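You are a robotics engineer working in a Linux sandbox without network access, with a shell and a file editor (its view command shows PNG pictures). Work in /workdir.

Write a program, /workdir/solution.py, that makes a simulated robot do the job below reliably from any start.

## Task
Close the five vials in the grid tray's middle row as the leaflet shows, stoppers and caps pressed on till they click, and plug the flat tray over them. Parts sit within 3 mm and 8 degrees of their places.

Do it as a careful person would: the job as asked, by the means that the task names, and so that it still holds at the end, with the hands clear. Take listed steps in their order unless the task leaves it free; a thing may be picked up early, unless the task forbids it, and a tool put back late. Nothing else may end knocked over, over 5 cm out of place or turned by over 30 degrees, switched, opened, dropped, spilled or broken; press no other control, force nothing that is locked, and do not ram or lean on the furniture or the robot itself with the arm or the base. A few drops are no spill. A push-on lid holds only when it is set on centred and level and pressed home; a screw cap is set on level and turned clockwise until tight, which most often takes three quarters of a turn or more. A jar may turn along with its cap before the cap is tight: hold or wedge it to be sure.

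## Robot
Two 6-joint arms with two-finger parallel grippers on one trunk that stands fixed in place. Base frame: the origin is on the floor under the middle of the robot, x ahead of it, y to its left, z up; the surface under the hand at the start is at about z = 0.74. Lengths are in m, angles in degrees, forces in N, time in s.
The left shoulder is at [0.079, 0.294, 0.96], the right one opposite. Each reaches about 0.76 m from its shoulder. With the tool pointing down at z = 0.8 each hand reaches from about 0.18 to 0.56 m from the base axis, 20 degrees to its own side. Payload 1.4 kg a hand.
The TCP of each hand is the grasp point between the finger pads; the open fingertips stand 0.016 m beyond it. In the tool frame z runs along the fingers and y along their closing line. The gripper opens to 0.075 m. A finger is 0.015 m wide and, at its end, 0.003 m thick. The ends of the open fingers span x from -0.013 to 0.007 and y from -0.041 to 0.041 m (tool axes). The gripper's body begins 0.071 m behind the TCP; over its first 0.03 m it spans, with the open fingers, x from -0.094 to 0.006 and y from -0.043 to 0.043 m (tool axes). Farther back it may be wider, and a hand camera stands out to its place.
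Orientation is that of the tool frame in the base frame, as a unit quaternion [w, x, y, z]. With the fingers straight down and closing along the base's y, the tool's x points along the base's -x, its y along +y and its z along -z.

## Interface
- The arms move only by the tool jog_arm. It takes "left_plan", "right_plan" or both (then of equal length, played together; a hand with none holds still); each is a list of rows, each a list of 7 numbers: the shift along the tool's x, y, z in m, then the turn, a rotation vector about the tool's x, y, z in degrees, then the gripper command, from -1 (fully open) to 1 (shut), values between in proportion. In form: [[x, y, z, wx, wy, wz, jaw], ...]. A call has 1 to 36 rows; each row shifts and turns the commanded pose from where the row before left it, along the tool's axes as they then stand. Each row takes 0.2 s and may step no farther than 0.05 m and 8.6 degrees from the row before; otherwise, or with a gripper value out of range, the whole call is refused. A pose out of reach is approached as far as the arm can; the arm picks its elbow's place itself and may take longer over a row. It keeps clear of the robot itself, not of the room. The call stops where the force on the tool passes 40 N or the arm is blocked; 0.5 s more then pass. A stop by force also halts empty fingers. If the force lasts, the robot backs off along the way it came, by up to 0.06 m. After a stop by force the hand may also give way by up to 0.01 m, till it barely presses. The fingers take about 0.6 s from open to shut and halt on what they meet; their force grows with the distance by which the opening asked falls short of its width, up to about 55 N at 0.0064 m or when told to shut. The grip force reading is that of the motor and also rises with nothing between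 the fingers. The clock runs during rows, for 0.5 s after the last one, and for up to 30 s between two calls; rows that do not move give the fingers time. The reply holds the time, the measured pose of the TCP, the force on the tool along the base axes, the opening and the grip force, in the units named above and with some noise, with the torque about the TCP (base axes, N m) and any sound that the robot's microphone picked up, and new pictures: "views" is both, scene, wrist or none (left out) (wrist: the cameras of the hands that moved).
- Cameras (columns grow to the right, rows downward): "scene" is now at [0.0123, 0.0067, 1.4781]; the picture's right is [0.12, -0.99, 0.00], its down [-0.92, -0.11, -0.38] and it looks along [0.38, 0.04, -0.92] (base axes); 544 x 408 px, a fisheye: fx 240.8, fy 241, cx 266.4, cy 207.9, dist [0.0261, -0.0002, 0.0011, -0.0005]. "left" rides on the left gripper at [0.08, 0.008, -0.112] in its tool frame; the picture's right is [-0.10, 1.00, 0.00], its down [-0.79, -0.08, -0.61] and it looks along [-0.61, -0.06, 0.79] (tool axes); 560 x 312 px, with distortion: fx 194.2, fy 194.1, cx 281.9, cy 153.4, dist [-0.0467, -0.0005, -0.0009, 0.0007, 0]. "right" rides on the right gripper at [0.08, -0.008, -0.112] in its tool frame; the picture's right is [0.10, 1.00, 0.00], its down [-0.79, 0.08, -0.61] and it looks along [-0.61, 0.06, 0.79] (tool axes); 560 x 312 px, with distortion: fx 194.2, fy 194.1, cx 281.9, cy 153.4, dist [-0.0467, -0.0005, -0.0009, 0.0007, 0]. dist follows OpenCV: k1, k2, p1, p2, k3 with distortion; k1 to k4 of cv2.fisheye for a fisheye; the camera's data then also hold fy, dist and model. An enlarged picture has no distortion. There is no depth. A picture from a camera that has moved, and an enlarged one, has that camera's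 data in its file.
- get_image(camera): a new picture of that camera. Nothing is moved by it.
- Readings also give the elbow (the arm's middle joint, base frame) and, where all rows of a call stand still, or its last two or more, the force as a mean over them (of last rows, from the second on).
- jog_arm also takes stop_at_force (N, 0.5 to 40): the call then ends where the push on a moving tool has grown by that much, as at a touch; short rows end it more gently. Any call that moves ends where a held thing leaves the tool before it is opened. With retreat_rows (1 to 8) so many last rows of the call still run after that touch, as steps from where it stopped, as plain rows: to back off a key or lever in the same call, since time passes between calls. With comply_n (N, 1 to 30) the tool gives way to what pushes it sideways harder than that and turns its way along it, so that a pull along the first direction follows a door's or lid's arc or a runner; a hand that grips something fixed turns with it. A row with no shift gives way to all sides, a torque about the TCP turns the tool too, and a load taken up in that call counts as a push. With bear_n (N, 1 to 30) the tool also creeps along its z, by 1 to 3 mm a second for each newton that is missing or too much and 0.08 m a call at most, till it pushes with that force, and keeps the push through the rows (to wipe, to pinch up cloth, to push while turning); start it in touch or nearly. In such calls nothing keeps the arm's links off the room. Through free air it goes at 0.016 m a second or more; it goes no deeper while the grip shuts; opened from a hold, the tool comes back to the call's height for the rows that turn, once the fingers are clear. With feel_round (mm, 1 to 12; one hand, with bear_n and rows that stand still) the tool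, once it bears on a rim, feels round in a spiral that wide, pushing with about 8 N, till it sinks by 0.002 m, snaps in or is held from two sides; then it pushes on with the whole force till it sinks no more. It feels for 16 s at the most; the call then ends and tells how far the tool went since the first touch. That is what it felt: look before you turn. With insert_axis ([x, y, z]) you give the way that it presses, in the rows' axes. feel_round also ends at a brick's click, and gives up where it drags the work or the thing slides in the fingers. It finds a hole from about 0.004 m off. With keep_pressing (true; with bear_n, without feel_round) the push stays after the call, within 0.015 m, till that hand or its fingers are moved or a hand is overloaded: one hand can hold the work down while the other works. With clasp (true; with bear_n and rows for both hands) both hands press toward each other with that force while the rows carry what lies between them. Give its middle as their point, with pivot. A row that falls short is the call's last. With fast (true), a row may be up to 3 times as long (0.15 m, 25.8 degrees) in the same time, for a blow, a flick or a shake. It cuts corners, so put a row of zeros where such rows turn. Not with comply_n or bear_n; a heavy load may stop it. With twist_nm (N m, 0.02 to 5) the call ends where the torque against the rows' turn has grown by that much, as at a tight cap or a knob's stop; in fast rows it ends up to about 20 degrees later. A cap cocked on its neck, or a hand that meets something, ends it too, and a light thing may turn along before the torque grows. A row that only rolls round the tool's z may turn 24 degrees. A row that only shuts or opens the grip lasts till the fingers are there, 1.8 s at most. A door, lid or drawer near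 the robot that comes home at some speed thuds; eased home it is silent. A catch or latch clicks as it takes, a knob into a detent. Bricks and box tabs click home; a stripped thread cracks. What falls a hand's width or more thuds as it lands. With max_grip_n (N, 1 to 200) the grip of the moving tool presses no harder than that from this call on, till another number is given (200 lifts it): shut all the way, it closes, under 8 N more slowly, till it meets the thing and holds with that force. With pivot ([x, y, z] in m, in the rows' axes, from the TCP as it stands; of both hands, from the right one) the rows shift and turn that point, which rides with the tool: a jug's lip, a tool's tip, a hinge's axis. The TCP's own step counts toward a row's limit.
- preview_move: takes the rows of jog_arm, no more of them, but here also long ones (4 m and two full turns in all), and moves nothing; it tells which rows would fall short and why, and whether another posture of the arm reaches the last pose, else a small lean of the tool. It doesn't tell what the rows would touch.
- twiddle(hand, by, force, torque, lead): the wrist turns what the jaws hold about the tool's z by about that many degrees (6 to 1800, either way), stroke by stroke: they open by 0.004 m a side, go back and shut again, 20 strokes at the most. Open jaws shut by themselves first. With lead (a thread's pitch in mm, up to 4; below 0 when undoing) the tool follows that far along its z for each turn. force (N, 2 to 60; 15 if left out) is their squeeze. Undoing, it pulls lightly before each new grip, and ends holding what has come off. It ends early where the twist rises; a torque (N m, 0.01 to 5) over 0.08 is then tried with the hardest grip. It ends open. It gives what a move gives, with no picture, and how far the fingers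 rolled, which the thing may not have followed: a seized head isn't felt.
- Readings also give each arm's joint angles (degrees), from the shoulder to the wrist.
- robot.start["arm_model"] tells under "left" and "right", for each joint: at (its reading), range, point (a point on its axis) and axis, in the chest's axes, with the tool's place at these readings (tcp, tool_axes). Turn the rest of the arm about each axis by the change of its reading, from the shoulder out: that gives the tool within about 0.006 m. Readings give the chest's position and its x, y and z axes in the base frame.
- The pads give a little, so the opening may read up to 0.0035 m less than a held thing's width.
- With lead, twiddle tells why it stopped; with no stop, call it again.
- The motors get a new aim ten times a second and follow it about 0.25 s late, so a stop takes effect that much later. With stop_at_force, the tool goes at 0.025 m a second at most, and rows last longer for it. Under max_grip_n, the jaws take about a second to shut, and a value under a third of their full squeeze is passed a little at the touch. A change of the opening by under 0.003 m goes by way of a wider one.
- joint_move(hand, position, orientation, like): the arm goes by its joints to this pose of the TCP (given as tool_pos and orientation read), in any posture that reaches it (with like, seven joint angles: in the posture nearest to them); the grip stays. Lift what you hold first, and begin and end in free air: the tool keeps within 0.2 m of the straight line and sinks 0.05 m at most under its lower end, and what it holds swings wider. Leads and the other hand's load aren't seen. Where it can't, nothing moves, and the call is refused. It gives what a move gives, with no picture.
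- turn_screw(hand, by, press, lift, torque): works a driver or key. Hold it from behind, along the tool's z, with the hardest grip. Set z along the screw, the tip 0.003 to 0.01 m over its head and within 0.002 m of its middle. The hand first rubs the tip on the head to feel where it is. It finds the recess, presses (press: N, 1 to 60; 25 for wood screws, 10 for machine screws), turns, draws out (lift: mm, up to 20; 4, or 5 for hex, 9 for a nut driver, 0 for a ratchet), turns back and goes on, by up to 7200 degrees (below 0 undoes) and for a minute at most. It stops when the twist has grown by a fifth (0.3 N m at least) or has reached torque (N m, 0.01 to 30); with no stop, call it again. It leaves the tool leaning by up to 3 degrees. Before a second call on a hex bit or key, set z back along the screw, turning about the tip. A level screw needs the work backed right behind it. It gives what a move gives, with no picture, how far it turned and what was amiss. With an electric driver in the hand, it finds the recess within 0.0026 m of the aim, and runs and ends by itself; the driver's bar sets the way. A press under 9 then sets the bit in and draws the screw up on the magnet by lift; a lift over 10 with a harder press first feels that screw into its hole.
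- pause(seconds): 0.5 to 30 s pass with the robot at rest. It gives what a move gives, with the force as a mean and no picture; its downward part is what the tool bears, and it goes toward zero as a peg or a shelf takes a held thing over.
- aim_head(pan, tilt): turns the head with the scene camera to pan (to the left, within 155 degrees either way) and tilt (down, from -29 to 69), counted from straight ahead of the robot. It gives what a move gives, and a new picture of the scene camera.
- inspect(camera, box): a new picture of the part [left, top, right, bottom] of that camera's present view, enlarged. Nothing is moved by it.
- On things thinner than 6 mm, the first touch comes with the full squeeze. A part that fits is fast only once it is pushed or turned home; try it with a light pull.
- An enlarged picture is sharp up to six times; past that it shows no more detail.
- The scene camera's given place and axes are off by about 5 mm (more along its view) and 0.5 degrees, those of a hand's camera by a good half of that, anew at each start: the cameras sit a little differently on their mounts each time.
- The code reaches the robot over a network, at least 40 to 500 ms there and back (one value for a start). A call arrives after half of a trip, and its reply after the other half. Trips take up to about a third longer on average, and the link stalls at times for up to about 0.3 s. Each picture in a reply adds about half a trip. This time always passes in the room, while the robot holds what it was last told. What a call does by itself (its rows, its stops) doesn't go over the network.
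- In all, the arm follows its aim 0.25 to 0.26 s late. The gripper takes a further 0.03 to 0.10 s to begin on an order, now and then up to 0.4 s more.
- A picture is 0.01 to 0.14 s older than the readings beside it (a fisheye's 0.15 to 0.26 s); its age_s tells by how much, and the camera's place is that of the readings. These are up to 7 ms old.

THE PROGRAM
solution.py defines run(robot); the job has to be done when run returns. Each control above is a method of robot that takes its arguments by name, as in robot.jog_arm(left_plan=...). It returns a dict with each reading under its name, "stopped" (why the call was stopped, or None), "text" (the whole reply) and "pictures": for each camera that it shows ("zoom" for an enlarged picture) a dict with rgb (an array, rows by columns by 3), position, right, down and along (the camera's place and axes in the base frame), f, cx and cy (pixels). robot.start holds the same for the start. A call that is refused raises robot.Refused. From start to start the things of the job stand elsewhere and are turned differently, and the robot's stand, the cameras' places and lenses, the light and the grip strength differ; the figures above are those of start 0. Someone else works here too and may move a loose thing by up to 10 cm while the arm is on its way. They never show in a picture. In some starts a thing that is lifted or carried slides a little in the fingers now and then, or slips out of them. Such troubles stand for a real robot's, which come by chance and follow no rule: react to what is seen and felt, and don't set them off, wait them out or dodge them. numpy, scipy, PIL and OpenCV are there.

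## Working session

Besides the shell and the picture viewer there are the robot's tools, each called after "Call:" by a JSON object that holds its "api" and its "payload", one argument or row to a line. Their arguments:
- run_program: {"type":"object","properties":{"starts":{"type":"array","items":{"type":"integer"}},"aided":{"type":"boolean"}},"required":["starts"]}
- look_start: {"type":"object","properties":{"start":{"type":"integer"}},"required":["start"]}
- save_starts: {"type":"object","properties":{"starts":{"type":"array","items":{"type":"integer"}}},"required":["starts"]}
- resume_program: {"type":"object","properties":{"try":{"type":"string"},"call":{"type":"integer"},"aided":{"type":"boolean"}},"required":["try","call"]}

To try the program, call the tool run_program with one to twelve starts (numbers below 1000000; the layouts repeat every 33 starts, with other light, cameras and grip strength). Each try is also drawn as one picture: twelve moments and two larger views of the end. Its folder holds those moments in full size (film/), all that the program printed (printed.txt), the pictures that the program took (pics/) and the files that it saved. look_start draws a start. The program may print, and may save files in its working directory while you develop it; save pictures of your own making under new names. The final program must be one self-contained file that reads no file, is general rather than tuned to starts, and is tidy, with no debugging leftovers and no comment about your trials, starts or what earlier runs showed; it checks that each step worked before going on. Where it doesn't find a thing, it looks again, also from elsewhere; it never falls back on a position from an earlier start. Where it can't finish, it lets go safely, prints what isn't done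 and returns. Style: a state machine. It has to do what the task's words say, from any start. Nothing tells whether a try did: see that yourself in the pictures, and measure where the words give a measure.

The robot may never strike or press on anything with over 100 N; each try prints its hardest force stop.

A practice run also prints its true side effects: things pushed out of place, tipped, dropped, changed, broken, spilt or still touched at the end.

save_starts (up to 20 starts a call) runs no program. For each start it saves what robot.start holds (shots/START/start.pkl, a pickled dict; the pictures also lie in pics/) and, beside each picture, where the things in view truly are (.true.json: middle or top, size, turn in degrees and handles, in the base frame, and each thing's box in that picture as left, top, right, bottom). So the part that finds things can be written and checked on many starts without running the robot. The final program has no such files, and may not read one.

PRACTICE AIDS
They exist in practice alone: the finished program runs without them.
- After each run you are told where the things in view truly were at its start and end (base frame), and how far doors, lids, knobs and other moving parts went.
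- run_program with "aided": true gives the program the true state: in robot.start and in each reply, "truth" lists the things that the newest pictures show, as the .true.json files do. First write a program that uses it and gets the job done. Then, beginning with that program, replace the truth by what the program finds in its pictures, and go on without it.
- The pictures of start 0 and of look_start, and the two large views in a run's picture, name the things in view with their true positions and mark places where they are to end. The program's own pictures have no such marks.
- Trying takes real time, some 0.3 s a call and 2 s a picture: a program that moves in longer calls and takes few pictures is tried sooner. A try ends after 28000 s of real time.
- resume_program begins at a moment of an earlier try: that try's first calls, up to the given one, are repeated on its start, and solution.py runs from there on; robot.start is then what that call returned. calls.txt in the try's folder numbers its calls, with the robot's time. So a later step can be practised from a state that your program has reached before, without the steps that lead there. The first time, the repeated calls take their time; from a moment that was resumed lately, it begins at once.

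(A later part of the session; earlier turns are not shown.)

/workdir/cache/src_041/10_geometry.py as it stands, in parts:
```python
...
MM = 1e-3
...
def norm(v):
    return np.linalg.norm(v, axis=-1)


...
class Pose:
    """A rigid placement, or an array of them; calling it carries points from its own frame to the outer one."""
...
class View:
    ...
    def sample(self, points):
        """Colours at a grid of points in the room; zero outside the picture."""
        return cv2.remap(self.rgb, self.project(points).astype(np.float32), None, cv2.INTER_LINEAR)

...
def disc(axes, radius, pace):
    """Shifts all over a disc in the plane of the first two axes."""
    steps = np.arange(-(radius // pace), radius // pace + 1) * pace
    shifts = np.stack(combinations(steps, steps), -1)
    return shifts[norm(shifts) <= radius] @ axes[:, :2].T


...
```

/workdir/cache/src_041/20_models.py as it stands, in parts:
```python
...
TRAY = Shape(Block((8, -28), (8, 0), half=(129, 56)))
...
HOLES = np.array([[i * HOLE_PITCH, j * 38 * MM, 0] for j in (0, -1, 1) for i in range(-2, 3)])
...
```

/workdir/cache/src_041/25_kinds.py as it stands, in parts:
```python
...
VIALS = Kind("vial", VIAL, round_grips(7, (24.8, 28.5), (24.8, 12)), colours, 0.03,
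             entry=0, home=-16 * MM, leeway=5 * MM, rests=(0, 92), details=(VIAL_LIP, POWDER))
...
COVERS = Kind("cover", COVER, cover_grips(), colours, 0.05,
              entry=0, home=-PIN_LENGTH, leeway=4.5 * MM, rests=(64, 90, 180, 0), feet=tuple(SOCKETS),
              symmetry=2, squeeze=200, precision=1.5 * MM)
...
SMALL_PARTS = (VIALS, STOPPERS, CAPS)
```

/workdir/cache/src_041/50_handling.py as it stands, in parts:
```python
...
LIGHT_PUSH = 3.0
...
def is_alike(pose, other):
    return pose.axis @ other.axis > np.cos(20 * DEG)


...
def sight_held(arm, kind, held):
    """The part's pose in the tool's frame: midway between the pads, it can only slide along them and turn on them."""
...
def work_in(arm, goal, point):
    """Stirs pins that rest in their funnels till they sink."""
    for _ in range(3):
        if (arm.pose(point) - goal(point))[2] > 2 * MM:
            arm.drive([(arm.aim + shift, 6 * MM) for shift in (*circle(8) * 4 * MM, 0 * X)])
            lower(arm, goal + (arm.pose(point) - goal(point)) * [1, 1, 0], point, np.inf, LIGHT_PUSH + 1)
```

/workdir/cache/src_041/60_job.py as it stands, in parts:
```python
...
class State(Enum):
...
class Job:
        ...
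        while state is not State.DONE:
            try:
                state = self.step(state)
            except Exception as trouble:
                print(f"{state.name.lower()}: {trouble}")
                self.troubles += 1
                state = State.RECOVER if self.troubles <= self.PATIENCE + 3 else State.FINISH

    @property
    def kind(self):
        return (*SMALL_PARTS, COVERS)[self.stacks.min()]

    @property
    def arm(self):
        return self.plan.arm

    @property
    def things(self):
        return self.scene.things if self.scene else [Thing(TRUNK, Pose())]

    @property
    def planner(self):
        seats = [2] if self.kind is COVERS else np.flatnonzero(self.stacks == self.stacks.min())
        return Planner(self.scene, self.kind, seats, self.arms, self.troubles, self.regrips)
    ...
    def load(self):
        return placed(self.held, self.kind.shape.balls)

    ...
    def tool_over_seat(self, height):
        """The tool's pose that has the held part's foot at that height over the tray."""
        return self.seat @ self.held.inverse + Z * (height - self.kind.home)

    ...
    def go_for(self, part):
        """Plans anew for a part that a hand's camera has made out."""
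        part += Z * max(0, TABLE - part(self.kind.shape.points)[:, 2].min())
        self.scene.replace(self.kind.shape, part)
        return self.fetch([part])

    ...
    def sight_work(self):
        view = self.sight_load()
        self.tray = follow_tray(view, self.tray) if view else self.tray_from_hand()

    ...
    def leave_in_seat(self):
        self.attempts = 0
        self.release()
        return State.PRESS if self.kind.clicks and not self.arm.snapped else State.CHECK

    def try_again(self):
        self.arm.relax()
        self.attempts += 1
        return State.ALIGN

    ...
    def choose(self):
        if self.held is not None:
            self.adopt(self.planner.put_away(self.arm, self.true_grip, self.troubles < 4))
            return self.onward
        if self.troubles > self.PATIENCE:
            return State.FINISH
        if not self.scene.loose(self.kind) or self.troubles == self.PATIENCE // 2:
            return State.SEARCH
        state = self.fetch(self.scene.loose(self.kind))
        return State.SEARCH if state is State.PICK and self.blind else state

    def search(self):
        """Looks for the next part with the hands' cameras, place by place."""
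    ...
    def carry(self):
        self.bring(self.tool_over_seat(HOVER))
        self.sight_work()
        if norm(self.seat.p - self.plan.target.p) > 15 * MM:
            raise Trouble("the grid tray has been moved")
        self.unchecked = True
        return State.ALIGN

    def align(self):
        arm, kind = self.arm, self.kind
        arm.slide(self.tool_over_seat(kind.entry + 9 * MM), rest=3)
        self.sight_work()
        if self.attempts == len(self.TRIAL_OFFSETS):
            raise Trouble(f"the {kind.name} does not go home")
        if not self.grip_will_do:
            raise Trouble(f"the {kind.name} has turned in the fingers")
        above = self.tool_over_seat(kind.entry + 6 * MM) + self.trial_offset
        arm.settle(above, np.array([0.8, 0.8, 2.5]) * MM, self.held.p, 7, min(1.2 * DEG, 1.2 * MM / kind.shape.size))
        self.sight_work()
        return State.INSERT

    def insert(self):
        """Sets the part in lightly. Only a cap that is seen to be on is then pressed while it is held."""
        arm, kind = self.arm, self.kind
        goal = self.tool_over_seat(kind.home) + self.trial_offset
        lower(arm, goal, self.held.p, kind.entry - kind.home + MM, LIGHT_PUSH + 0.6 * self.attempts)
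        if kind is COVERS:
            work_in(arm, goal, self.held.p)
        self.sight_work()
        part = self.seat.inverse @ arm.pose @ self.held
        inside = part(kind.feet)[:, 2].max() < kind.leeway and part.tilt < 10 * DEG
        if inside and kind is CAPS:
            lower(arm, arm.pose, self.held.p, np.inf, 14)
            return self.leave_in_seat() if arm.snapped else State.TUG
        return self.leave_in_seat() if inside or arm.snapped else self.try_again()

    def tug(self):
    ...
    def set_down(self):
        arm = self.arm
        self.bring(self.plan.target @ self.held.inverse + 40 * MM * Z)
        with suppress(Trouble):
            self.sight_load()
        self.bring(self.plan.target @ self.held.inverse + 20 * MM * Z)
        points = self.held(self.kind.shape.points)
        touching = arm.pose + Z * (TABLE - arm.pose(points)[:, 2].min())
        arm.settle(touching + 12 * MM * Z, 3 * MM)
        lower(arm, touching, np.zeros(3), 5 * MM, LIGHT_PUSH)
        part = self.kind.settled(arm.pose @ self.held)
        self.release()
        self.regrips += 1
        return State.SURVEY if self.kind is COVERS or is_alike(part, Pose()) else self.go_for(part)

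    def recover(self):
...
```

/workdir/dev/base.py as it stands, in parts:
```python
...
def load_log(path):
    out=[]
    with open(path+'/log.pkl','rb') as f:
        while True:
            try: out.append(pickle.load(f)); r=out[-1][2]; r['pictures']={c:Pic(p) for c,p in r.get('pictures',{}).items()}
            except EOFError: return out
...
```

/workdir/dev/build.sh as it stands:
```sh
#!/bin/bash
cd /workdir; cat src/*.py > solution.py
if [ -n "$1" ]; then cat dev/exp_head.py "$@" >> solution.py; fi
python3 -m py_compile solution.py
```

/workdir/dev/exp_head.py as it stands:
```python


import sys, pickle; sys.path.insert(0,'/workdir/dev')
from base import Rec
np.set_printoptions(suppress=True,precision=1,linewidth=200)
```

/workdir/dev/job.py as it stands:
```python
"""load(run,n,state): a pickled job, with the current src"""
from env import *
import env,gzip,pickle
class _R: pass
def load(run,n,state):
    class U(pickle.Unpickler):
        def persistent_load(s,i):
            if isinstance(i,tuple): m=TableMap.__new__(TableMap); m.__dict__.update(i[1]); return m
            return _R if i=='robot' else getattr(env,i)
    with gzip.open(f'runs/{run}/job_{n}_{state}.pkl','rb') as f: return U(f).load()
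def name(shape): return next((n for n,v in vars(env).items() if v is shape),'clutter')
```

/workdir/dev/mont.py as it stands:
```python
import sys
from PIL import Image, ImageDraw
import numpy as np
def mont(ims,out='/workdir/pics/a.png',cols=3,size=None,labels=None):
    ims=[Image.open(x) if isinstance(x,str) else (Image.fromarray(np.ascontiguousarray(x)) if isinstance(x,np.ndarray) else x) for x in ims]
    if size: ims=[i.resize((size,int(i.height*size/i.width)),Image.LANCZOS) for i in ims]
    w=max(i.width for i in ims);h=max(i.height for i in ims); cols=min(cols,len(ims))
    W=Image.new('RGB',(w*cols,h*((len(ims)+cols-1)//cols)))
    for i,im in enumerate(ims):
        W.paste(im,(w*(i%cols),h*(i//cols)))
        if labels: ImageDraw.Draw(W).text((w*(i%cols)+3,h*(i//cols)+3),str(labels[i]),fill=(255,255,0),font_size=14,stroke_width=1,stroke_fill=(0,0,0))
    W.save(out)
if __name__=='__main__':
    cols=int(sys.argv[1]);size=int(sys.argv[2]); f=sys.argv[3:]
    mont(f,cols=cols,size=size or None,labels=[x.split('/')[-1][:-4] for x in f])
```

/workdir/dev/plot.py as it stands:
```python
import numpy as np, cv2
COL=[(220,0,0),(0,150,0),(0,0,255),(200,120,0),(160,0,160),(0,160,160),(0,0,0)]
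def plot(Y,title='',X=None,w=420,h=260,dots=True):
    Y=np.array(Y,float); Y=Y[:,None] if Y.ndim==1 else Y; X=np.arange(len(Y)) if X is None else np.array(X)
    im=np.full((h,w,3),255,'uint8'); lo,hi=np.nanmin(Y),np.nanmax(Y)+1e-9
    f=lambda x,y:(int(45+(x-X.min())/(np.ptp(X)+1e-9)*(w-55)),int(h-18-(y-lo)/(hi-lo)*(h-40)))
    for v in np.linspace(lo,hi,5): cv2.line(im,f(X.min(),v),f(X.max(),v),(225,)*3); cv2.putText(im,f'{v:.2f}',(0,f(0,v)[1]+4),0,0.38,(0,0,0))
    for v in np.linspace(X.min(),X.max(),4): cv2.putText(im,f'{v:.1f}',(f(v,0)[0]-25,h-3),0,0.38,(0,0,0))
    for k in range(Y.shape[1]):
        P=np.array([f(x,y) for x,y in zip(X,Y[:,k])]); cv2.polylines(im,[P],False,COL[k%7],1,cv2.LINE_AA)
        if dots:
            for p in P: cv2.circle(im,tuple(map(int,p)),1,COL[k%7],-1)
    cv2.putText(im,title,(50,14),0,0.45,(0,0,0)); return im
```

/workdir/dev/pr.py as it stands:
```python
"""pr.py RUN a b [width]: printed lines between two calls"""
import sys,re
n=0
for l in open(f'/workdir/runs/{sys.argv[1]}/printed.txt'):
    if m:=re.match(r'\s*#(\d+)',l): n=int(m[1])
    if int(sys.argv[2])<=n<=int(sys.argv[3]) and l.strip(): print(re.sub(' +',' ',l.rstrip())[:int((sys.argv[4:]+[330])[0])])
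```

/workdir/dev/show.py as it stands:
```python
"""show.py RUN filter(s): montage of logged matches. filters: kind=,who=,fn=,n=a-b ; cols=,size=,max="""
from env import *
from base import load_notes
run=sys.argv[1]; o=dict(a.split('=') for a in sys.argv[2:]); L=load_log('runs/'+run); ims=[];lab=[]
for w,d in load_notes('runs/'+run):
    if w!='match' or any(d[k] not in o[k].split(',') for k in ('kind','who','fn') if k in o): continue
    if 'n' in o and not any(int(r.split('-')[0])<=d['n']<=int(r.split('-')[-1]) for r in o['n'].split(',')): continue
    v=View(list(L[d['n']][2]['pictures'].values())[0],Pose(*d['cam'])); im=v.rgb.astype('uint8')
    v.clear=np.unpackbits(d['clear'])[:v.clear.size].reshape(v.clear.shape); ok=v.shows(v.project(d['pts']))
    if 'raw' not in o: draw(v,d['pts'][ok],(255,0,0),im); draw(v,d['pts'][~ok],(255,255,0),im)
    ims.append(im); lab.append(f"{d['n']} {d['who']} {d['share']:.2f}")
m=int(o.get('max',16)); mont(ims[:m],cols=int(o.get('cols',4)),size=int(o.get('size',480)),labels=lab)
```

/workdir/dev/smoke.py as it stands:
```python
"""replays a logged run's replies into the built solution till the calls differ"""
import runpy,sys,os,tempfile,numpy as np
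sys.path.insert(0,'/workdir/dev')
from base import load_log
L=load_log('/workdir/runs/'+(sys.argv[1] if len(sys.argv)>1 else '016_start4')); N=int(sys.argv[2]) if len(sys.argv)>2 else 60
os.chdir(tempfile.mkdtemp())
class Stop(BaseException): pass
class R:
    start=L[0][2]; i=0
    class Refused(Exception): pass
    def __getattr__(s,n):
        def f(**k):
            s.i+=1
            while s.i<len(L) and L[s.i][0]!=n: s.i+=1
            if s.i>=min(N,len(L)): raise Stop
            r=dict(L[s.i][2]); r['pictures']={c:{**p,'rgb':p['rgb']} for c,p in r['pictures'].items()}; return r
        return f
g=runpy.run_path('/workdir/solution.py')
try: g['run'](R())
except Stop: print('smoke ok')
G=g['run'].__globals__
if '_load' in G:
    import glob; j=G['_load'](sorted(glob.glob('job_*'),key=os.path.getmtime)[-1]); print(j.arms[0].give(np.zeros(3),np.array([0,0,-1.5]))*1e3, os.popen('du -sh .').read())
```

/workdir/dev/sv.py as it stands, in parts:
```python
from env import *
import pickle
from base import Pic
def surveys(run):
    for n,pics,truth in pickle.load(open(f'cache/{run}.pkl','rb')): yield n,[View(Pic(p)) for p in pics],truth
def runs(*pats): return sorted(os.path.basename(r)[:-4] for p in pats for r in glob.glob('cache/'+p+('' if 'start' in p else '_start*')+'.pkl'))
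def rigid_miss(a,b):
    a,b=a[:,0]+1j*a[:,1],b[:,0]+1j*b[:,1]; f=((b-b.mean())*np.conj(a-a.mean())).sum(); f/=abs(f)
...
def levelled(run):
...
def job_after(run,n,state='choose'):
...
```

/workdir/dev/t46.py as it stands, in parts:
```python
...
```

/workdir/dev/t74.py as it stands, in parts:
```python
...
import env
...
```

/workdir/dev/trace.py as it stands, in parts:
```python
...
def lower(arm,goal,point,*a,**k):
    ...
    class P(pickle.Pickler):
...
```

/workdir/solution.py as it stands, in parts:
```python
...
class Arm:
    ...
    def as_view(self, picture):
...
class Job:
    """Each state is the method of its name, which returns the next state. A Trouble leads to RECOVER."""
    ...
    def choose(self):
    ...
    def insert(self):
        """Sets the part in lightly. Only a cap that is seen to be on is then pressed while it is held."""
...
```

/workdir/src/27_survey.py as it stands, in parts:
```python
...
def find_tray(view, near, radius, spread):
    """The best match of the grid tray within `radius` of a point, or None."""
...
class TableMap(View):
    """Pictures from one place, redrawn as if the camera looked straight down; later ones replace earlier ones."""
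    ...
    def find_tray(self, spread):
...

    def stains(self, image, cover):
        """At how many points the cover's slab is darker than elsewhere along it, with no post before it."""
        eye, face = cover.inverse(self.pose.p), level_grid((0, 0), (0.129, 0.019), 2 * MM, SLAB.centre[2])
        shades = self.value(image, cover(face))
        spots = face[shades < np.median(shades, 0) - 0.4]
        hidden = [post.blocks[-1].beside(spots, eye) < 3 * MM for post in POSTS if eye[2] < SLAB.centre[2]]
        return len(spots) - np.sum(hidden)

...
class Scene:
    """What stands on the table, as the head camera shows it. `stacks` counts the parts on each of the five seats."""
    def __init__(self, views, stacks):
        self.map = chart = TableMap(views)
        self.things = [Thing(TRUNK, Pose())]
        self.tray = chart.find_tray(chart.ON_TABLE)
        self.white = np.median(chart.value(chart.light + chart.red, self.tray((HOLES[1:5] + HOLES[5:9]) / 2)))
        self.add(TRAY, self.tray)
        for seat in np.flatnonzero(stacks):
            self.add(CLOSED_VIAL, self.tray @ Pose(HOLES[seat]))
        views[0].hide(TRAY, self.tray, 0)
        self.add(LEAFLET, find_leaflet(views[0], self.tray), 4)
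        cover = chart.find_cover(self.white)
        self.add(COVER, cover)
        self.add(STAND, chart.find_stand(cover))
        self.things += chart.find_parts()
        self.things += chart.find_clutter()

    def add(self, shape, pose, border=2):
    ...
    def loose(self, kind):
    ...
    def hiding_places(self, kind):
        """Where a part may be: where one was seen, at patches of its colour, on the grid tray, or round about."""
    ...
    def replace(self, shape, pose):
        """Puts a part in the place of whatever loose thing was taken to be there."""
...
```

```bash
cd /workdir; export OMP_NUM_THREADS=1 OPENBLAS_NUM_THREADS=1
cp -r src cache/src_043
cd dev; python3 pr.py 043_start93 560 680 330 | grep -v " tray \[" | head -48; python3 tl.py 043_start93 606 630 "xx" | grep jog | cut -c1-120
```

```text
 #563 held [0. 0.4 0.2] [ 0.1 -0. -0. ] tilt 1.2 0.85 60
#567 t=755 PRESS stopper [2 2 1 2 1]
 lower (-0.3 1.4 10.1|1) (-0.2 0.4 8.2|3) (-0.4 -0.3 3.9|4) (0.1 -0.1 3.1|4) (0.0 0.1 2.4|7 snap) turn 0.2 w 3.9
#579 t=768 CHECK stopper [2 2 1 2 1]
 #582 seated [-0.1 -0.6 -0.6] [ 0.5 0. -0. ] tilt 0.4 0.96 73
#582 t=769 SURVEY stopper [2 2 2 2 1]
#590 t=777 CHOOSE stopper [2 2 2 2 1]
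 plan left seat 4 cost 0.8 part [376.3 -72.7 740. ] tilt 0 slant 45 [-7. 0. 22.9] [-41. 44. 17. -7. -27. 29.] [ -0. 43. -1. 46. -46. 84.]
#590 t=777 PICK stopper [2 2 2 2 1]
 #593 any [-1.6 -3. 0.2] [ 0.2 0.1 80. ] tilt 0.2 1.0 118
 #598 resting [-0. 0.9 0.2] [ 0.1 0.2 -0. ] tilt 0.5 0.99 118
#602 t=804 CARRY stopper [2 2 2 2 1]
 #605 held [-0.3 -0.4 1. ] [-0.3 -0.2 -0.3] tilt 0.3 0.76 60
#606 t=813 ALIGN stopper [2 2 2 2 1]
 #608 held [0. 0. 0.1] [ 1.1 0. -0. ] tilt 1.3 0.81 65
 #611 held [-0. 0.2 0.1] [-0. 0. 0.] tilt 0.9 0.81 65
#612 t=817 INSERT stopper [2 2 2 2 1]
 lower (0.2 0.2 16.3|1) (-0.1 0.1 14.3|2) (-0.2 0.4 13.2|3) (-0.6 0.7 10.1|3) (0.2 -0.6 8.0|3) (0.0 0.5 6.8|2) (0.5 0.2 4.7|2) (0.6 0.4 3.1|4) (3.3 -0.2 2.8|5) (2.7 -0.4 2.4|6) turn 2.0 w 17.5
 #623 held [0. 1.5 5.6] [23.9 1.3 -0. ] tilt 22.8 0.82 65
#625 t=827 ALIGN stopper [2 2 2 2 1]
 #627 held [-0.1 -0.9 -5.6] [ 2.3 0.2 -0. ] tilt 3.4 0.8 64
align: the stopper has turned in the fingers
#627 t=830 RECOVER stopper [2 2 2 2 1]
#629 t=833 SURVEY stopper [2 2 2 2 1]
#637 t=840 CHOOSE stopper [2 2 2 2 1]
 plan left seat table cost 4.8 part [478.3 197.6 791. ] tilt 0 slant 72 [-13.1 0.4 18.4] [ 6. 38. 42. -43. -58. 29.] [ 10. 47. 3. 24. 5. -94.]
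#637 t=840 SET_DOWN stopper [2 2 2 2 1]
 #639 held [ 0. 0.2 -0.4] [-0.2 -0.1 -0.1] tilt 69.5 0.82 66
 lower (-0.2 0.5 12.4|2) (-0.9 -0.2 10.7|4) (0.2 -0.4 7.9|2) (0.9 0.3 5.9|3) (-0.1 -0.1 3.6|3) (0.1 -0.5 2.1|3) (0.4 -0.2 -0.2|3) (-0.1 -0.3 -0.6|4) (-0.3 -0.5 -1.5|8) turn 0.1 w 17.5
 plan left seat 4 cost 0.9 part [547. 336.8 745.5] tilt 69 slant 42 [-6.6 0. 23.2] [ 20. 64. -24. 52. -27. -90.] [ -1. 43. -1. 46. -43. 82.]
#653 t=872 PICK stopper [2 2 2 2 1]
 #655 any [ 0.2 5.1 -0.6] [-38.1 76.2 43.4] tilt 69.0 0.88 106
 plan left seat 4 cost 1.9 part [546.5 353.2 757.7] tilt 69 slant 50 [-7.6 0. 22.3] [-5. 51. -2. 32. 16. 99.] [ 1. 38. 11. 29. -49. 70.]
#655 t=878 PICK stopper [2 2 2 2 1]
 #658 any [ 0.8 -12.3 -13.4] [-80.8 -10.2 -79.3] tilt 69.0 0.79 91
 plan left seat 4 cost 2.3 part [547.3 340.9 745.5] tilt 69 slant 42 [-6.6 0. 23.2] [ 20. 56. -7. 36. -27. -106.] [ -4. 31. 22. 10. -33. 43.]
#658 t=895 PICK stopper [2 2 2 2 1]
 #661 any [ 0.1 -0.1 -0.6] [ 0. 0. -0.2] tilt 69.0 0.87 104
 #665 resting [ 0.2 1.4 -0.2] [-0.1 -0.1 0.2] tilt 69.1 0.96 114
#673 t=926 CARRY stopper [2 2 2 2 1]
 #676 held [-0.6 0.9 -0.9] [ 0.5 0. -0. ] tilt 0.9 1.0 79
#677 t=935 ALIGN stopper [2 2 2 2 1]
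 #679 held [-0.1 0.2 0. ] [-0.1 0. -0. ] tilt 0.2 1.0 78
607 jog_arm  left 5 t 816 [483.7 208.7 832.2] w 17.5 g 29 [-1.6 -0.9  1.7]  
610 jog_arm  left 2 t 817 [484.7 210.3 828.6] w 17.5 g 29 [-5.5 -2.   1.5]  
613 jog_arm  left 1 t 818 [485.2 210.4 828. ] w 17.5 g 29 [-3.5 -0.9  1.2]  
614 jog_arm  left 1 t 819 [485.1 210.7 826. ] w 17.5 g 29 [-0.8  0.2  1.9]  
615 jog_arm  left 1 t 820 [485.4 210.8 824.9] w 17.5 g 30 [-0.7  0.3  2.7]  
616 jog_arm  left 1 t 820 [485.6 211.1 821.8] w 17.5 g 28 [ 0.7 -0.9  2.9]  
617 jog_arm  left 1 t 821 [484.3 210.4 819.7] w 17.5 g 29 [-0.4  0.2  2.8]  
618 jog_arm  left 1 t 822 [485.3 210.6 818.4] w 17.5 g 29 [-0.6  0.3  2.3]  
619 jog_arm  left 1 t 823 [485.1 210.1 816.3] w 17.5 g 29 [-2.4 -0.4  2.2]  
620 jog_arm  left 1 t 824 [485.3 210.1 814.7] w 17.5 g 29 [-1.3 -0.5  3.7]  
621 jog_arm  left 1 t 825 [484.7 207.7 814.3] w 17.5 g 29 [1.5 0.4 4.8]  
622 jog_arm  left 1 t 825 [484.5 208.6 813.8] w 17.5 g 29 [1.7 1.1 5.9]  
625 jog_arm  left 1 t 827 [485.1 207.8 814.5] w 17.5 g 29 [-5.8 -0.6  2. ]  
626 jog_arm  left 14 t 830 [487.2 217.6 818.2] w 17.5 g 29 [-5.3 -4.4  2.4]  
628 jog_arm  left 1 t 831 [489.1 215.8 819.1] w 17.5 g 29 [-5.7 -2.9  2.8]  
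629 jog_arm  left 7 t 833 [487.  215.7 845.5] w 17.5 g 29 [ 0.4  0.4 -3.6]  
630 jog_arm  left 31 t 840 [171.7 546.4 995.4] w 17.5 g 29 [0.4 0.6 0.4]  
```

```bash
cd /workdir/dev; export OMP_NUM_THREADS=1 OPENBLAS_NUM_THREADS=1
python3 - <<'E'
from env import *
L=load_log('runs/043_start93')
for i in (611,623,627,629,630,631,637,639):
    r=L[i][2]; print(i,r.get('heard'),[(t['name'][-7:],np.round(np.array(t['centre'])*1e3).tolist(),t.get('tilt')) for t in r.get('truth') or [] if ('vial' in t['name'][-4:] or 'stopper' in t['name']) and t['centre'][1]>0.18])
E
python3 show.py 043_start93 n=611,623,627,639 fn=sight_held cols=2 size=560
```

```text
611 None [('er vial', [483.0, 203.0, 776.0], 0), ('stopper', [483.0, 203.0, 814.0], 4)]
623 None [('er vial', [484.0, 203.0, 776.0], 1), ('stopper', [484.0, 203.0, 800.0], 4)]
627 None [('er vial', [484.0, 204.0, 780.0], 5), ('stopper', [485.0, 207.0, 805.0], 24)]
629 None [('er vial', [482.0, 201.0, 806.0], 6), ('stopper', [484.0, 204.0, 831.0], 25)]
630 None [('er vial', [475.0, 232.0, 792.0], 0), ('stopper', [163.0, 550.0, 979.0], 36)]
631 None [('er vial', [475.0, 232.0, 792.0], 0), ('stopper', [163.0, 550.0, 979.0], 36)]
637 None [('er vial', [475.0, 232.0, 792.0], 0), ('stopper', [163.0, 550.0, 979.0], 36)]
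639 None [('er vial', [475.0, 232.0, 792.0], 0), ('stopper', [546.0, 348.0, 788.0], 46)]
```

View /workdir/pics/a.png

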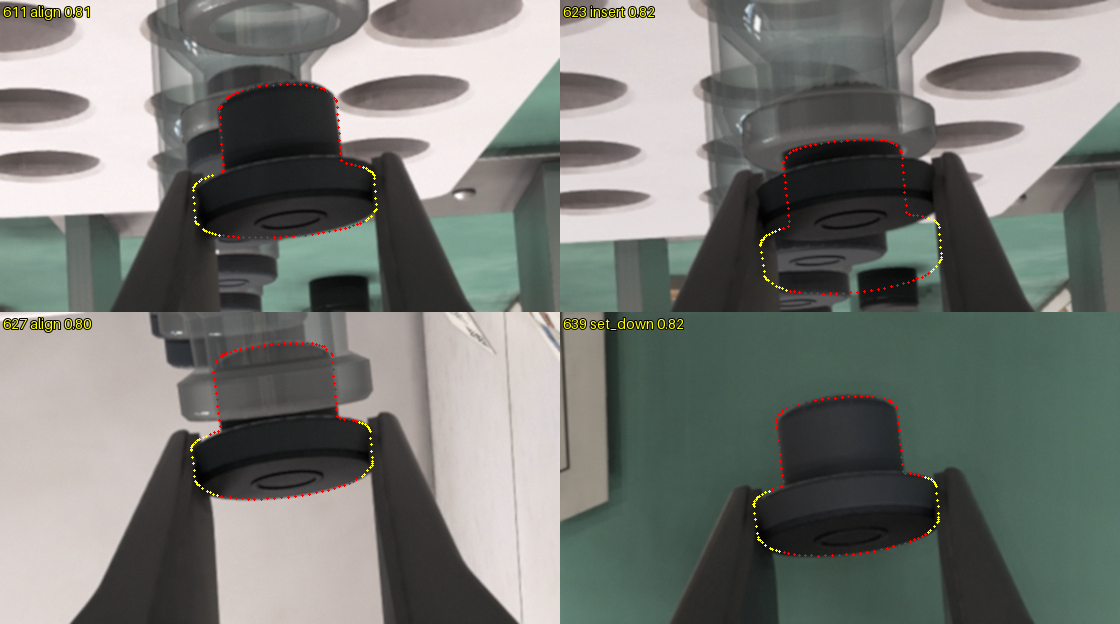

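```bash
cd /workdir/dev; export OMP_NUM_THREADS=1 OPENBLAS_NUM_THREADS=1
cat > t85.py <<'E'
"""jumps of held sightings"""
import re,glob,sys,numpy as np
for f in sorted(x for p in sys.argv[1:] for x in glob.glob(f'../runs/{p}*/printed.txt')):
    st=None;out=[];n=0
    for l in open(f):
        m=re.match(r'#\d+ t=\d+ (\w+) (\w+)',l)
        if m: st=m[1][:3]+m[2][:1]
        m=re.search(r'plan.*slant (\S+)',l)
        if m: sl=m[1]
        m=re.match(r'\s+#(\d+) held \[(.*?)\] \[(.*?)\] tilt (\S+) (\S+)',l)
        if m:
            d=np.linalg.norm([float(x) for x in m[2].split()]); a=np.linalg.norm([float(x) for x in m[3].split()])
            if d>3.5 or a>8: out.append(f'{m[1]}:{st}/s{sl}/{d:.0f}mm/{a:.0f}°/{m[5]}')
    if out: print(f[8:-12],*out[:9],len(out))
E
python3 t85.py 041 043; python3 pr.py 043_start114 430 1310 400 | grep -E "plan|INSERT|lower" | cut -c1-60 | awk '/plan/{printf "\n%s |",$0} /INSERT/{printf " %s",$1}' | head -14
```

```text
041_start155 723:CARc/s35/4mm/1°/1.0 1
041_start199 1030:CARc/s48/5mm/3°/0.83 1
041_start83 603:CARs/s40/4mm/0°/1.0 1
043_start132 656:ALIs/s50/2mm/11°/0.72 1
043_start148 186:CARv/s48/4mm/3°/0.85 1
043_start92 894:CARc/s25/4mm/1°/0.99 1
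043_start93 623:INSs/s45/6mm/24°/0.82 627:ALIs/s45/6mm/2°/0.8 2

 plan left seat 1 cost 0.6 part [417.3 152.7 740. ] tilt 0 s | #459
 plan left seat 2 cost 0.4 part [357.6 464.4 740. ] tilt 0 s | #523 #538
 plan left seat 4 cost 0.4 part [343.2 357.7 740. ] tilt 0 s | #609
 plan left seat 0 cost 0.9 part [546.3 -39.5 740. ] tilt 0 s | #677
 plan left seat 4 cost 0.2 part [408.5 240.3 740. ] tilt 0 s | #738
 plan left seat 2 cost 0.4 part [356.4 46.3 740. ] tilt 0 sl | #794
 plan left seat 1 cost 0.4 part [456.7 -28. 740. ] tilt 0 sl | #845 #866
 plan left seat 3 cost 0.5 part [336.1 214.1 740. ] tilt 0 s | #918
 plan right seat 0 cost 4.9 part [652.3 -58.6 740. ] tilt 0  | #976 #1014 #1054 #1092 #1118 #1144 #1169 #1198
 plan right seat table cost 4.9 part [ 581.8 -150. 742.8] ti |
 plan left seat 2 cost 1.7 part [ 588.8 -121.8 743.2] tilt 0 | #1290
```

```bash
cd /workdir/dev; export OMP_NUM_THREADS=1 OPENBLAS_NUM_THREADS=1
python3 pr.py 043_start114 945 1230 2000 | grep -E "plan|INSERT|lower|TUG" | awk '/lower/{n=length($0); print "   .."substr($0,n>105?n-105:1); next}{print substr($0,1,150)}' | head -24
python3 - <<'E'
from env import *
L=load_log('runs/043_start114')
for i in range(966,1125):
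    if L[i][0]!='inspect': continue
    T=L[i][2].get('truth') or []
    f=lambda nm:min((t for t in T if t['name'].endswith(nm)),key=lambda t:t['centre'][1]+9*(t['centre'][2]<.77),default=None)
    c,v,s=f('cap'),f('vial'),f('stopper')
    if c and v: print(i,np.round((np.array(c['centre'])-v['centre'])*1e3).astype(int).tolist(),c.get('tilt'),v.get('tilt'),end='; ')
print(); L=load_log('runs/043_start132')
for i in range(640,660):
    if L[i][0]=='inspect': print(i,[(round(t['centre'][2]*1e3),t['tilt']) for t in L[i][2]['truth'] if 'stopper' in t['name'] and t['centre'][2]>.799],end=' ')
E
python3 pr.py 043_start132 630 657 100 | grep -E "held|INS|ALI" | tr -s ' \n' ' '
```

```text
 plan right seat 0 cost 4.9 part [652.3 -58.6 740. ] tilt 0 slant 50 [-7.6 0. 18.8] [ 28. 75. -45. 21. -32. 35.] [ 28. 60. -26. 7. 22. -19.]
#976 t=1182 INSERT cap [2 3 3 3 3]
   ...7|3) (-0.5 0.7 1.8|2) (0.6 -0.2 0.3|3) (1.1 -0.6 0.5|3) (2.3 -0.3 0.1|5) (4.1 0.2 -0.2|6) turn 1.7 w 24.3
   .. lower P(0.7 0.1 -1.3|7) P(0.4 -0.1 -2.4|9) P(0.4 -0.0 -3.6|14) P(1.3 0.7 -5.1|17) turn 1.0 w 24.3
#993 t=1195 TUG cap [2 3 3 3 3]
#1014 t=1210 INSERT cap [2 3 3 3 3]
   .. (-0.4 -0.6 0.6|3) (0.6 -0.6 -1.0|2) (0.8 -1.4 -1.0|4) (2.9 -0.7 -1.3|4) (3.7 -0.8 -1.5|4) turn 1.6 w 24.3
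   ..0 -0.3 -1.4|7) P(1.3 0.6 -2.7|10) P(1.1 0.9 -3.6|14) P(1.6 0.3 -5.0|16) P(1.3 1.3 -6.7|22) turn 1.1 w 24.3
#1037 t=1228 TUG cap [2 3 3 3 3]
#1054 t=1240 INSERT cap [2 3 3 3 3]
   ..(0.6 0.4 -1.1|3) (1.4 -0.1 -1.3|4) (2.7 -0.0 -1.7|5) (2.7 -1.2 -2.1|6) P(2.4 -1.3 -2.3|11) turn 2.8 w 24.3
   .. lower P(-0.2 -0.5 -1.7|14) P(-0.3 -0.1 -3.6|18) turn 0.7 w 24.3
#1075 t=1256 TUG cap [2 3 3 3 3]
#1092 t=1267 INSERT cap [2 3 3 3 3]
   ...8|2) (3.0 -1.0 7.4|2) (2.4 -1.1 7.3|3) (2.0 -0.8 7.4|6) (1.9 -0.7 8.0|6) (1.9 -0.7 7.5|8) turn 5.3 w 24.3
#1118 t=1285 INSERT cap [2 3 3 3 3]
   ..|4) (2.8 -1.5 8.3|4) (2.3 -1.1 8.1|4) (1.4 -0.9 7.6|5) (2.0 -0.6 7.2|7) P(1.8 -0.5 5.9|10) turn 6.1 w 24.3
#1144 t=1304 INSERT cap [2 3 3 3 3]
   ..|4) (1.5 -0.8 8.8|4) (2.3 -1.1 8.5|5) (2.7 -1.3 8.4|5) (2.1 -0.7 8.1|6) P(2.1 -0.1 6.5|10) turn 5.8 w 24.3
#1169 t=1322 INSERT cap [2 3 3 3 3]
   ..0|3) (3.0 -0.6 9.6|4) (2.5 -1.2 9.1|4) (2.6 -1.3 8.7|5) P(2.6 0.5 7.5|6) P(1.1 -1.0 5.7|9) turn 5.8 w 24.3
#1198 t=1344 INSERT cap [2 3 3 3 3]
   .. (-0.3 0.8 -1.4|4) (0.6 0.4 -1.9|3) (1.0 -0.1 -1.7|6) P(2.5 0.1 -3.3|8) P(1.8 0.0 -4.4|10) turn 1.9 w 24.3
   .. lower P(0.6 0.8 -1.7|15 snap) turn 0.5 w 24.3
969 [-1, -1, 58] 0 0; 972 [-1, 1, 44] 1 0; 975 [-2, 1, 41] 1 0; 988 [2, 2, 25] 2 3; 1001 [-4, -3, 37] 3 0; 1006 [-3, -1, 37] 2 0; 1013 [0, 0, 41] 1 0; 1030 [1, 1, 25] 2 3; 1043 [-1, -2, 40] 2 0; 1048 [-3, -1, 38] 1 0; 1053 [-2, -1, 41] 1 0; 1072 [0, 0, 26] 3 1; 1081 [-3, -2, 38] 1 0; 1086 [0, 0, 43] 1 0; 1091 [-1, -1, 42] 1 0; 1110 [1, 1, 35] 6 3; 1114 [-2, -2, 42] 1 0; 1117 [-1, -2, 41] 1 0; 
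640 [] 653 [(832, 7)] 656 [(815, 7)]  #653 held [-0. 0.8 1.3] [3.4 1.1 0.1] tilt 3.3 0.59 51 #654 t=1154 ALIGN stopper [2 2 2 2 1] #656 held [-0.9 1.3 -0.7] [10.8 3.6 0.1] tilt 12.2 0.72 62 
```

```bash
cd /workdir; export OMP_NUM_THREADS=1 OPENBLAS_NUM_THREADS=1
python3 - <<'E'
p='src/60_job.py'; s=open(p).read()
s=s.replace("""        arm, kind = self.arm, self.kind
        goal = self.tool_over_seat(kind.home) + self.trial_offset
        lower(arm, goal, self.held.p, kind.entry - kind.home + MM, LIGHT_PUSH + 0.6 * self.attempts)
        if kind is COVERS:
            work_in(arm, goal, self.held.p)
""","""        arm, kind, held = self.arm, self.kind, self.held
        goal = self.tool_over_seat(kind.home) + self.trial_offset
        lower(arm, goal, held.p, kind.entry - kind.home + MM, LIGHT_PUSH + 0.6 * self.attempts)
        if kind is COVERS:
            work_in(arm, goal, held.p)
""")
s=s.replace("""        return self.leave_in_seat() if inside or arm.snapped else self.try_again()
""","""        if inside or arm.snapped:
            return self.leave_in_seat()
        self.held = held              # so that the part is drawn out the way it went in
        return self.try_again()
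""")
open(p,'w').write(s)
E
dev/build.sh dev/trace.py; cd dev
cat > t86.py <<'E'
from job import *
import env
run='043_start93'; L=load_log('runs/'+run); j=load(run,606,'align'); arm=j.arm
b=env.best_of
def bo(ms):
    ms=list(ms); print('  ',[(round(m.share,2),m.count) for m in ms]); return b(ms)
sight_held.__globals__['best_of']=bo
for n in (608,611,623):
    arm.enlarge=lambda *a:L[n][2]['pictures']['zoom']
    j.held=sight_held(arm,j.kind,j.held); print(n,j.held.p*1e3)
E
python3 t86.py; python3 t46.py 043_start93
cat > t87.py <<'E'
"""likeness of seats to the holes beside them"""
from sv import *
R=[]
for run in runs(*sys.argv[1:]):
    for k,(n,views,truth) in enumerate(levelled(run)):
        if k%3!=1 and '043' not in run: continue
        try: st=job_after(run,n).stacks.copy()
        except Exception: continue
        if n<90: st[:]=0
        ch=TableMap(views)
        try: tray=ch.find_tray(ch.ON_TABLE)
        except Trouble: continue
        D=disc(np.eye(3),16*MM,1.5*MM); P=ch.sample(tray(HOLES[:,None]+D))[...,1].reshape(3,5,-1)
        for s in range(5):
            c=np.corrcoef(P[:,s])[0,1:].max(); R.append((st[s],round(c,2),run,n,s))
for k in range(4):
    v=sorted(r[1:] for r in R if r[0]==k); print(k,len(v),np.percentile([x[0] for x in v],[0,5,50,95,100]).tolist(),*[' '.join(map(str,x))+';' for x in (v[:4] if k==0 else [x for x in v if '043' not in x[1]][-4:])])
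print([r[1].item() for r in R if '043' in r[2] and r[4]==4])
E
timeout 560 python3 t87.py 043_start93 032 035
```

```text
   [(0.74, 59), (0.79, 63)]
608 [11.8 -0.4 20.1]
   [(0.82, 65), (0.82, 65)]
611 [11.9 -0.5 19.9]
   [(0.57, 45), (0.81, 64)]
623 [ 8.8 -0.4 15. ]
0 220 [0.98, 0.99, 0.99, 0.9904999999999998, 1.0] 0.98 032_start31 27 1; 0.98 032_start31 163 1; 0.99 032_start20 28 0; 0.99 032_start20 28 1;
1 250 [0.19, 0.2145, 0.29, 0.4254999999999998, 0.98] 0.43 032_start31 564 1; 0.44 032_start31 317 1; 0.44 032_start31 317 2; 0.45 032_start31 163 2;
2 253 [0.17, 0.21, 0.3, 0.3739999999999998, 0.39] 0.39 035_start69 532 4; 0.39 035_start74 520 4; 0.39 035_start75 972 1; 0.39 035_start75 972 3;
3 147 [0.17, 0.22, 0.32, 0.4539999999999998, 0.47] 0.46 035_start75 972 4; 0.47 032_start31 757 1; 0.47 032_start31 917 2; 0.47 035_start75 900 4;
[0.99, 0.99, 0.99, 0.3, 0.3, 0.29, 0.29, 0.29, 0.29, 0.29, 0.29, 0.29, 0.98, 0.97, 0.96, 0.97, 0.97, 0.97, 0.97, 0.97, 0.97]
```

```bash
cd /workdir/dev; python3 t85.py 036 037 038 039 040 | tr ' ' '\n' | awk '/start/{r=$0} /INS|TUG/{printf "%s %s; ",r,$0}'; echo; python3 t85.py 037 038 039 040 | tr ' ' '\n' | awk '/start/{r=$0} /ALI/{printf "%s %s; ",r,$0}'
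```

```text
037_start80 822:INSc/s35/1mm/8°/1.0; 038_start104 948:INSc/s42/6mm/3°/0.89; 038_start64 313:INSv/s5/6mm/10°/0.71; 
038_start104 931:ALIc/s42/5mm/6°/0.54; 038_start104 937:ALIc/s42/3mm/18°/0.44; 
```

```bash
cd /workdir; export OMP_NUM_THREADS=1 OPENBLAS_NUM_THREADS=1
python3 - <<'E'
def sub(p,*prs):
    s=open(p).read()
    for a,b in prs:
        assert s.count(a)==1,a
        s=s.replace(a,b)
    open(p,'w').write(s)
sub('src/60_job.py',
("""        self.sight_work()
        part = self.seat.inverse @ arm.pose @ self.held
""","""        self.sight_work()
        if kind in SMALL_PARTS and not is_alike(self.held, held):
            self.held = held          # so light a push cannot have turned it that far
        part = self.seat.inverse @ arm.pose @ self.held
"""),
("""    @property
    def true_grip(self):
""","""    @property
    def undone(self):
        \"\"\"Whether a seat that had its vial has since been seen empty.\"\"\"
        return (self.scene.stacks != self.stacks).any()

    @property
    def true_grip(self):
"""),
("""self.true_grip, self.troubles < 4))
            return self.onward
""","""self.true_grip, self.troubles < 4 and not self.undone))
            return self.onward
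        self.stacks = self.scene.stacks
"""),
("""        return State.SURVEY if self.kind is COVERS or is_alike(part, Pose()) else self.go_for(part)
""","""        return State.SURVEY if self.kind is COVERS or self.undone or is_alike(part, Pose()) else self.go_for(part)
"""))
sub('src/27_survey.py',
("""    def stains(self, image, cover):
""","""    def taken_seats(self, tray):
        \"\"\"For each hole of the middle row, whether it looks unlike the empty ones before and behind it.\"\"\"
        holes = self.sample(tray(HOLES[:, None] + disc(np.eye(3), 16 * MM, 1.5 * MM)))[..., 1]
        return np.array([np.corrcoef(holes[seat::5])[0, 1:].max() < 0.85 for seat in range(5)])

    def stains(self, image, cover):
"""),
("""        self.add(TRAY, self.tray)
        for seat in np.flatnonzero(stacks):
""","""        self.stacks = stacks * chart.taken_seats(self.tray)
        self.add(TRAY, self.tray)
        for seat in np.flatnonzero(self.stacks):
"""))
E
dev/build.sh dev/trace.py; awk 'length>120' src/*.py; cd dev
cat > t88.py <<'E'
from sv import *
ims=[]
for n,views,truth in levelled('043_start93'):
    if n not in (584,631) and not 780<n<800: continue
    S=Scene(views,np.array([2,2,2,2,1])); print(n,S.stacks,[np.round(p.p*1e3) for p in S.loose(VIALS)],[np.round(p[:2]*1e3) for p in S.hiding_places(VIALS)[:4]])
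    ims.append(S.map.rgb.clip(0,255).astype('uint8')[::-1,::-1][260:520,140:520])
mont(ims[-2:],cols=2,size=500)
E
python3 t88.py
```

```text
584 [2 2 2 2 1] [] [array([461.,  50.]), array([475., 172.]), array([248., 471.]), array([388., 471.])]
631 [2 2 2 2 0] [] [array([461.,  50.]), array([475., 171.]), array([248., 470.]), array([388., 470.])]
786 [2 2 2 2 0] [] [array([381., 298.]), array([462.,  51.]), array([476., 172.]), array([249., 472.])]
```

View /workdir/pics/a.png

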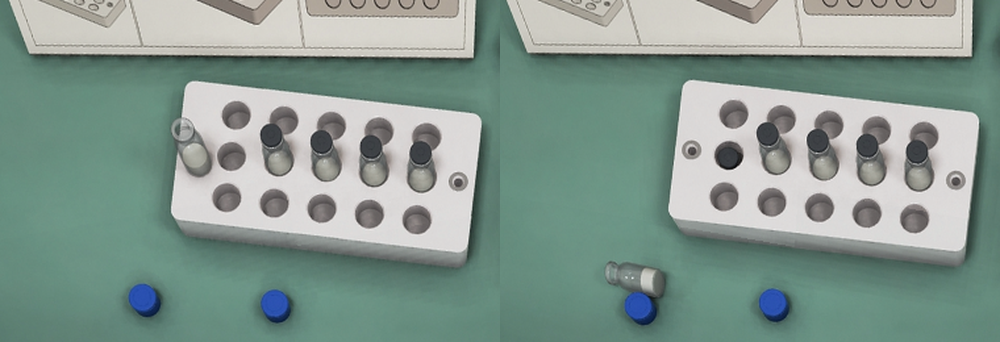

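```bash
cd /workdir; export OMP_NUM_THREADS=1 OPENBLAS_NUM_THREADS=1
python3 - <<'E'
p='dev/job.py'; s=open(p).read()
s=s.replace("as f: return U(f).load()","as f: j=U(f).load()\n    if j.scene and not hasattr(j.scene,'stacks'): j.scene.stacks=j.stacks.copy()\n    return j")
open(p,'w').write(s)
E
python3 dev/smoke.py 031_start43 30 2>&1 | tail -2; cd dev; timeout 300 python3 t74.py 2>&1 | tail -2
cat > t89.py <<'E'
from job import *
import env
run='043_start93'; L=load_log('runs/'+run); j=load(run,606,'align'); arm=j.arm
G=Job.sight_work.__globals__; G['_R'][0]=type('R',(),dict(n=0,last_truth=None,note=lambda *a:0))(); G['_J'][0]=j; G['_save']=lambda *a:0
def at(n):
    arm.enlarge=lambda *a:L[n][2]['pictures']['zoom']; arm.look=lambda:arm.as_view(L[n+1][2]['pictures']['left'])
for n in (608,611): at(n); j.sight_work()
at(623); G['lower']=lambda *a:None; j.leave_in_seat=lambda:'leave'; j.try_again=lambda:'again'
print(j.insert())
j=load(run,637,'choose'); j.scene.stacks[4]=0; G['_J'][0]=j; print(j.undone,j.choose(),j.kind.name); j.held=None; print(j.choose(),j.kind.name,j.undone)
E
python3 t89.py 2>&1 | grep -v "^    #" | cut -c1-100; cd ..
dev/build.sh; wc -l solution.py; python3 -m pyflakes solution.py 2>&1 | head; python3 - <<'E'
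import ast,re,collections
s=open('solution.py').read(); t=ast.parse(s); words=collections.Counter(re.findall(r'\w+',s))
names=[n.name for n in ast.walk(t) if isinstance(n,(ast.FunctionDef,ast.ClassDef))]+[n.id for n in ast.walk(t) if isinstance(n,ast.Name) and isinstance(n.ctx,ast.Store)]+[n.attr for n in ast.walk(t) if isinstance(n,ast.Attribute) and isinstance(n.ctx,ast.Store)]+[a.asname or a.name for n in ast.walk(t) if isinstance(n,(ast.Import,ast.ImportFrom)) for a in n.names]
print(sorted({n for n in names if words[n]<2 and not n.startswith('__')}))
E
grep -n -i -E "open\(|pickle|start [0-9]|trial |run [0-9]|debug|truth|TODO" solution.py; grep -n "print(" solution.py; head -24 solution.py
```

```text
[ 0.8 -0.1 -1.8 -2.8 -0.9  0. ] 3.7M	.

   l 1 [393.5 -18.5 802. ] 29
State.SURVEY
Traceback (most recent call last):
  File "/workdir/dev/t89.py", line 4, in <module>
    G=Job.sight_work.__globals__; G['_R'][0]=type('R',(),dict(n=0,last_truth=None,note=lambda *a:0))
                                  ~^^^^^^
KeyError: '_R'
2187 solution.py
python3.13: No module named pyflakes
['align', 'calibrate', 'carry', 'check', 'finish', 'hand_over', 'pick', 'recover', 'set_down', 'tug']
1799:                print(f"{state.name.lower()}: {trouble}")
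2182:        print("The job is done." if self.covered else "Not fitted: " + ", ".join(missing + ["the cover"]))
"""Closes five vials in the grid tray's middle row and plugs the cover tray over them."""
import itertools
import re
from collections import namedtuple
from contextlib import suppress
from copy import copy
from dataclasses import dataclass
from enum import Enum, auto
from functools import partial

import cv2
import numpy as np
from scipy.ndimage import map_coordinates, minimum_filter1d
from scipy.optimize import linear_sum_assignment
from scipy.spatial.distance import cdist
from scipy.spatial.transform import Rotation

MM = 1e-3
DEG = np.pi / 180
X, Y, Z = np.eye(3)
TABLE = 0.74


class Trouble(Exception):
```

```bash
cd /workdir/dev; export OMP_NUM_THREADS=1 OPENBLAS_NUM_THREADS=1
sed -i "s/^G=Job.sight_work.__globals__;.*/G=Job.sight_work.__globals__/; s/G\['_J'\]\[0\]=j; //" t89.py; python3 t89.py 2>&1 | tail -4 | cut -c1-150; cd ..; dev/build.sh; cp solution.py cache/solution_044_clean.py; cp -r src cache/src_044; python3 -c "
import importlib.util as u; s=u.spec_from_file_location('s','solution.py'); m=u.module_from_spec(s); import sys; sys.modules['s']=m; s.loader.exec_module(m); print(m.run)"; tail -3 solution.py
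```

```text
leave
True State.SET_DOWN stopper
State.SEARCH vial False
<function run at 0x7fb135887420>

def run(robot):
    Job(robot).run()
```

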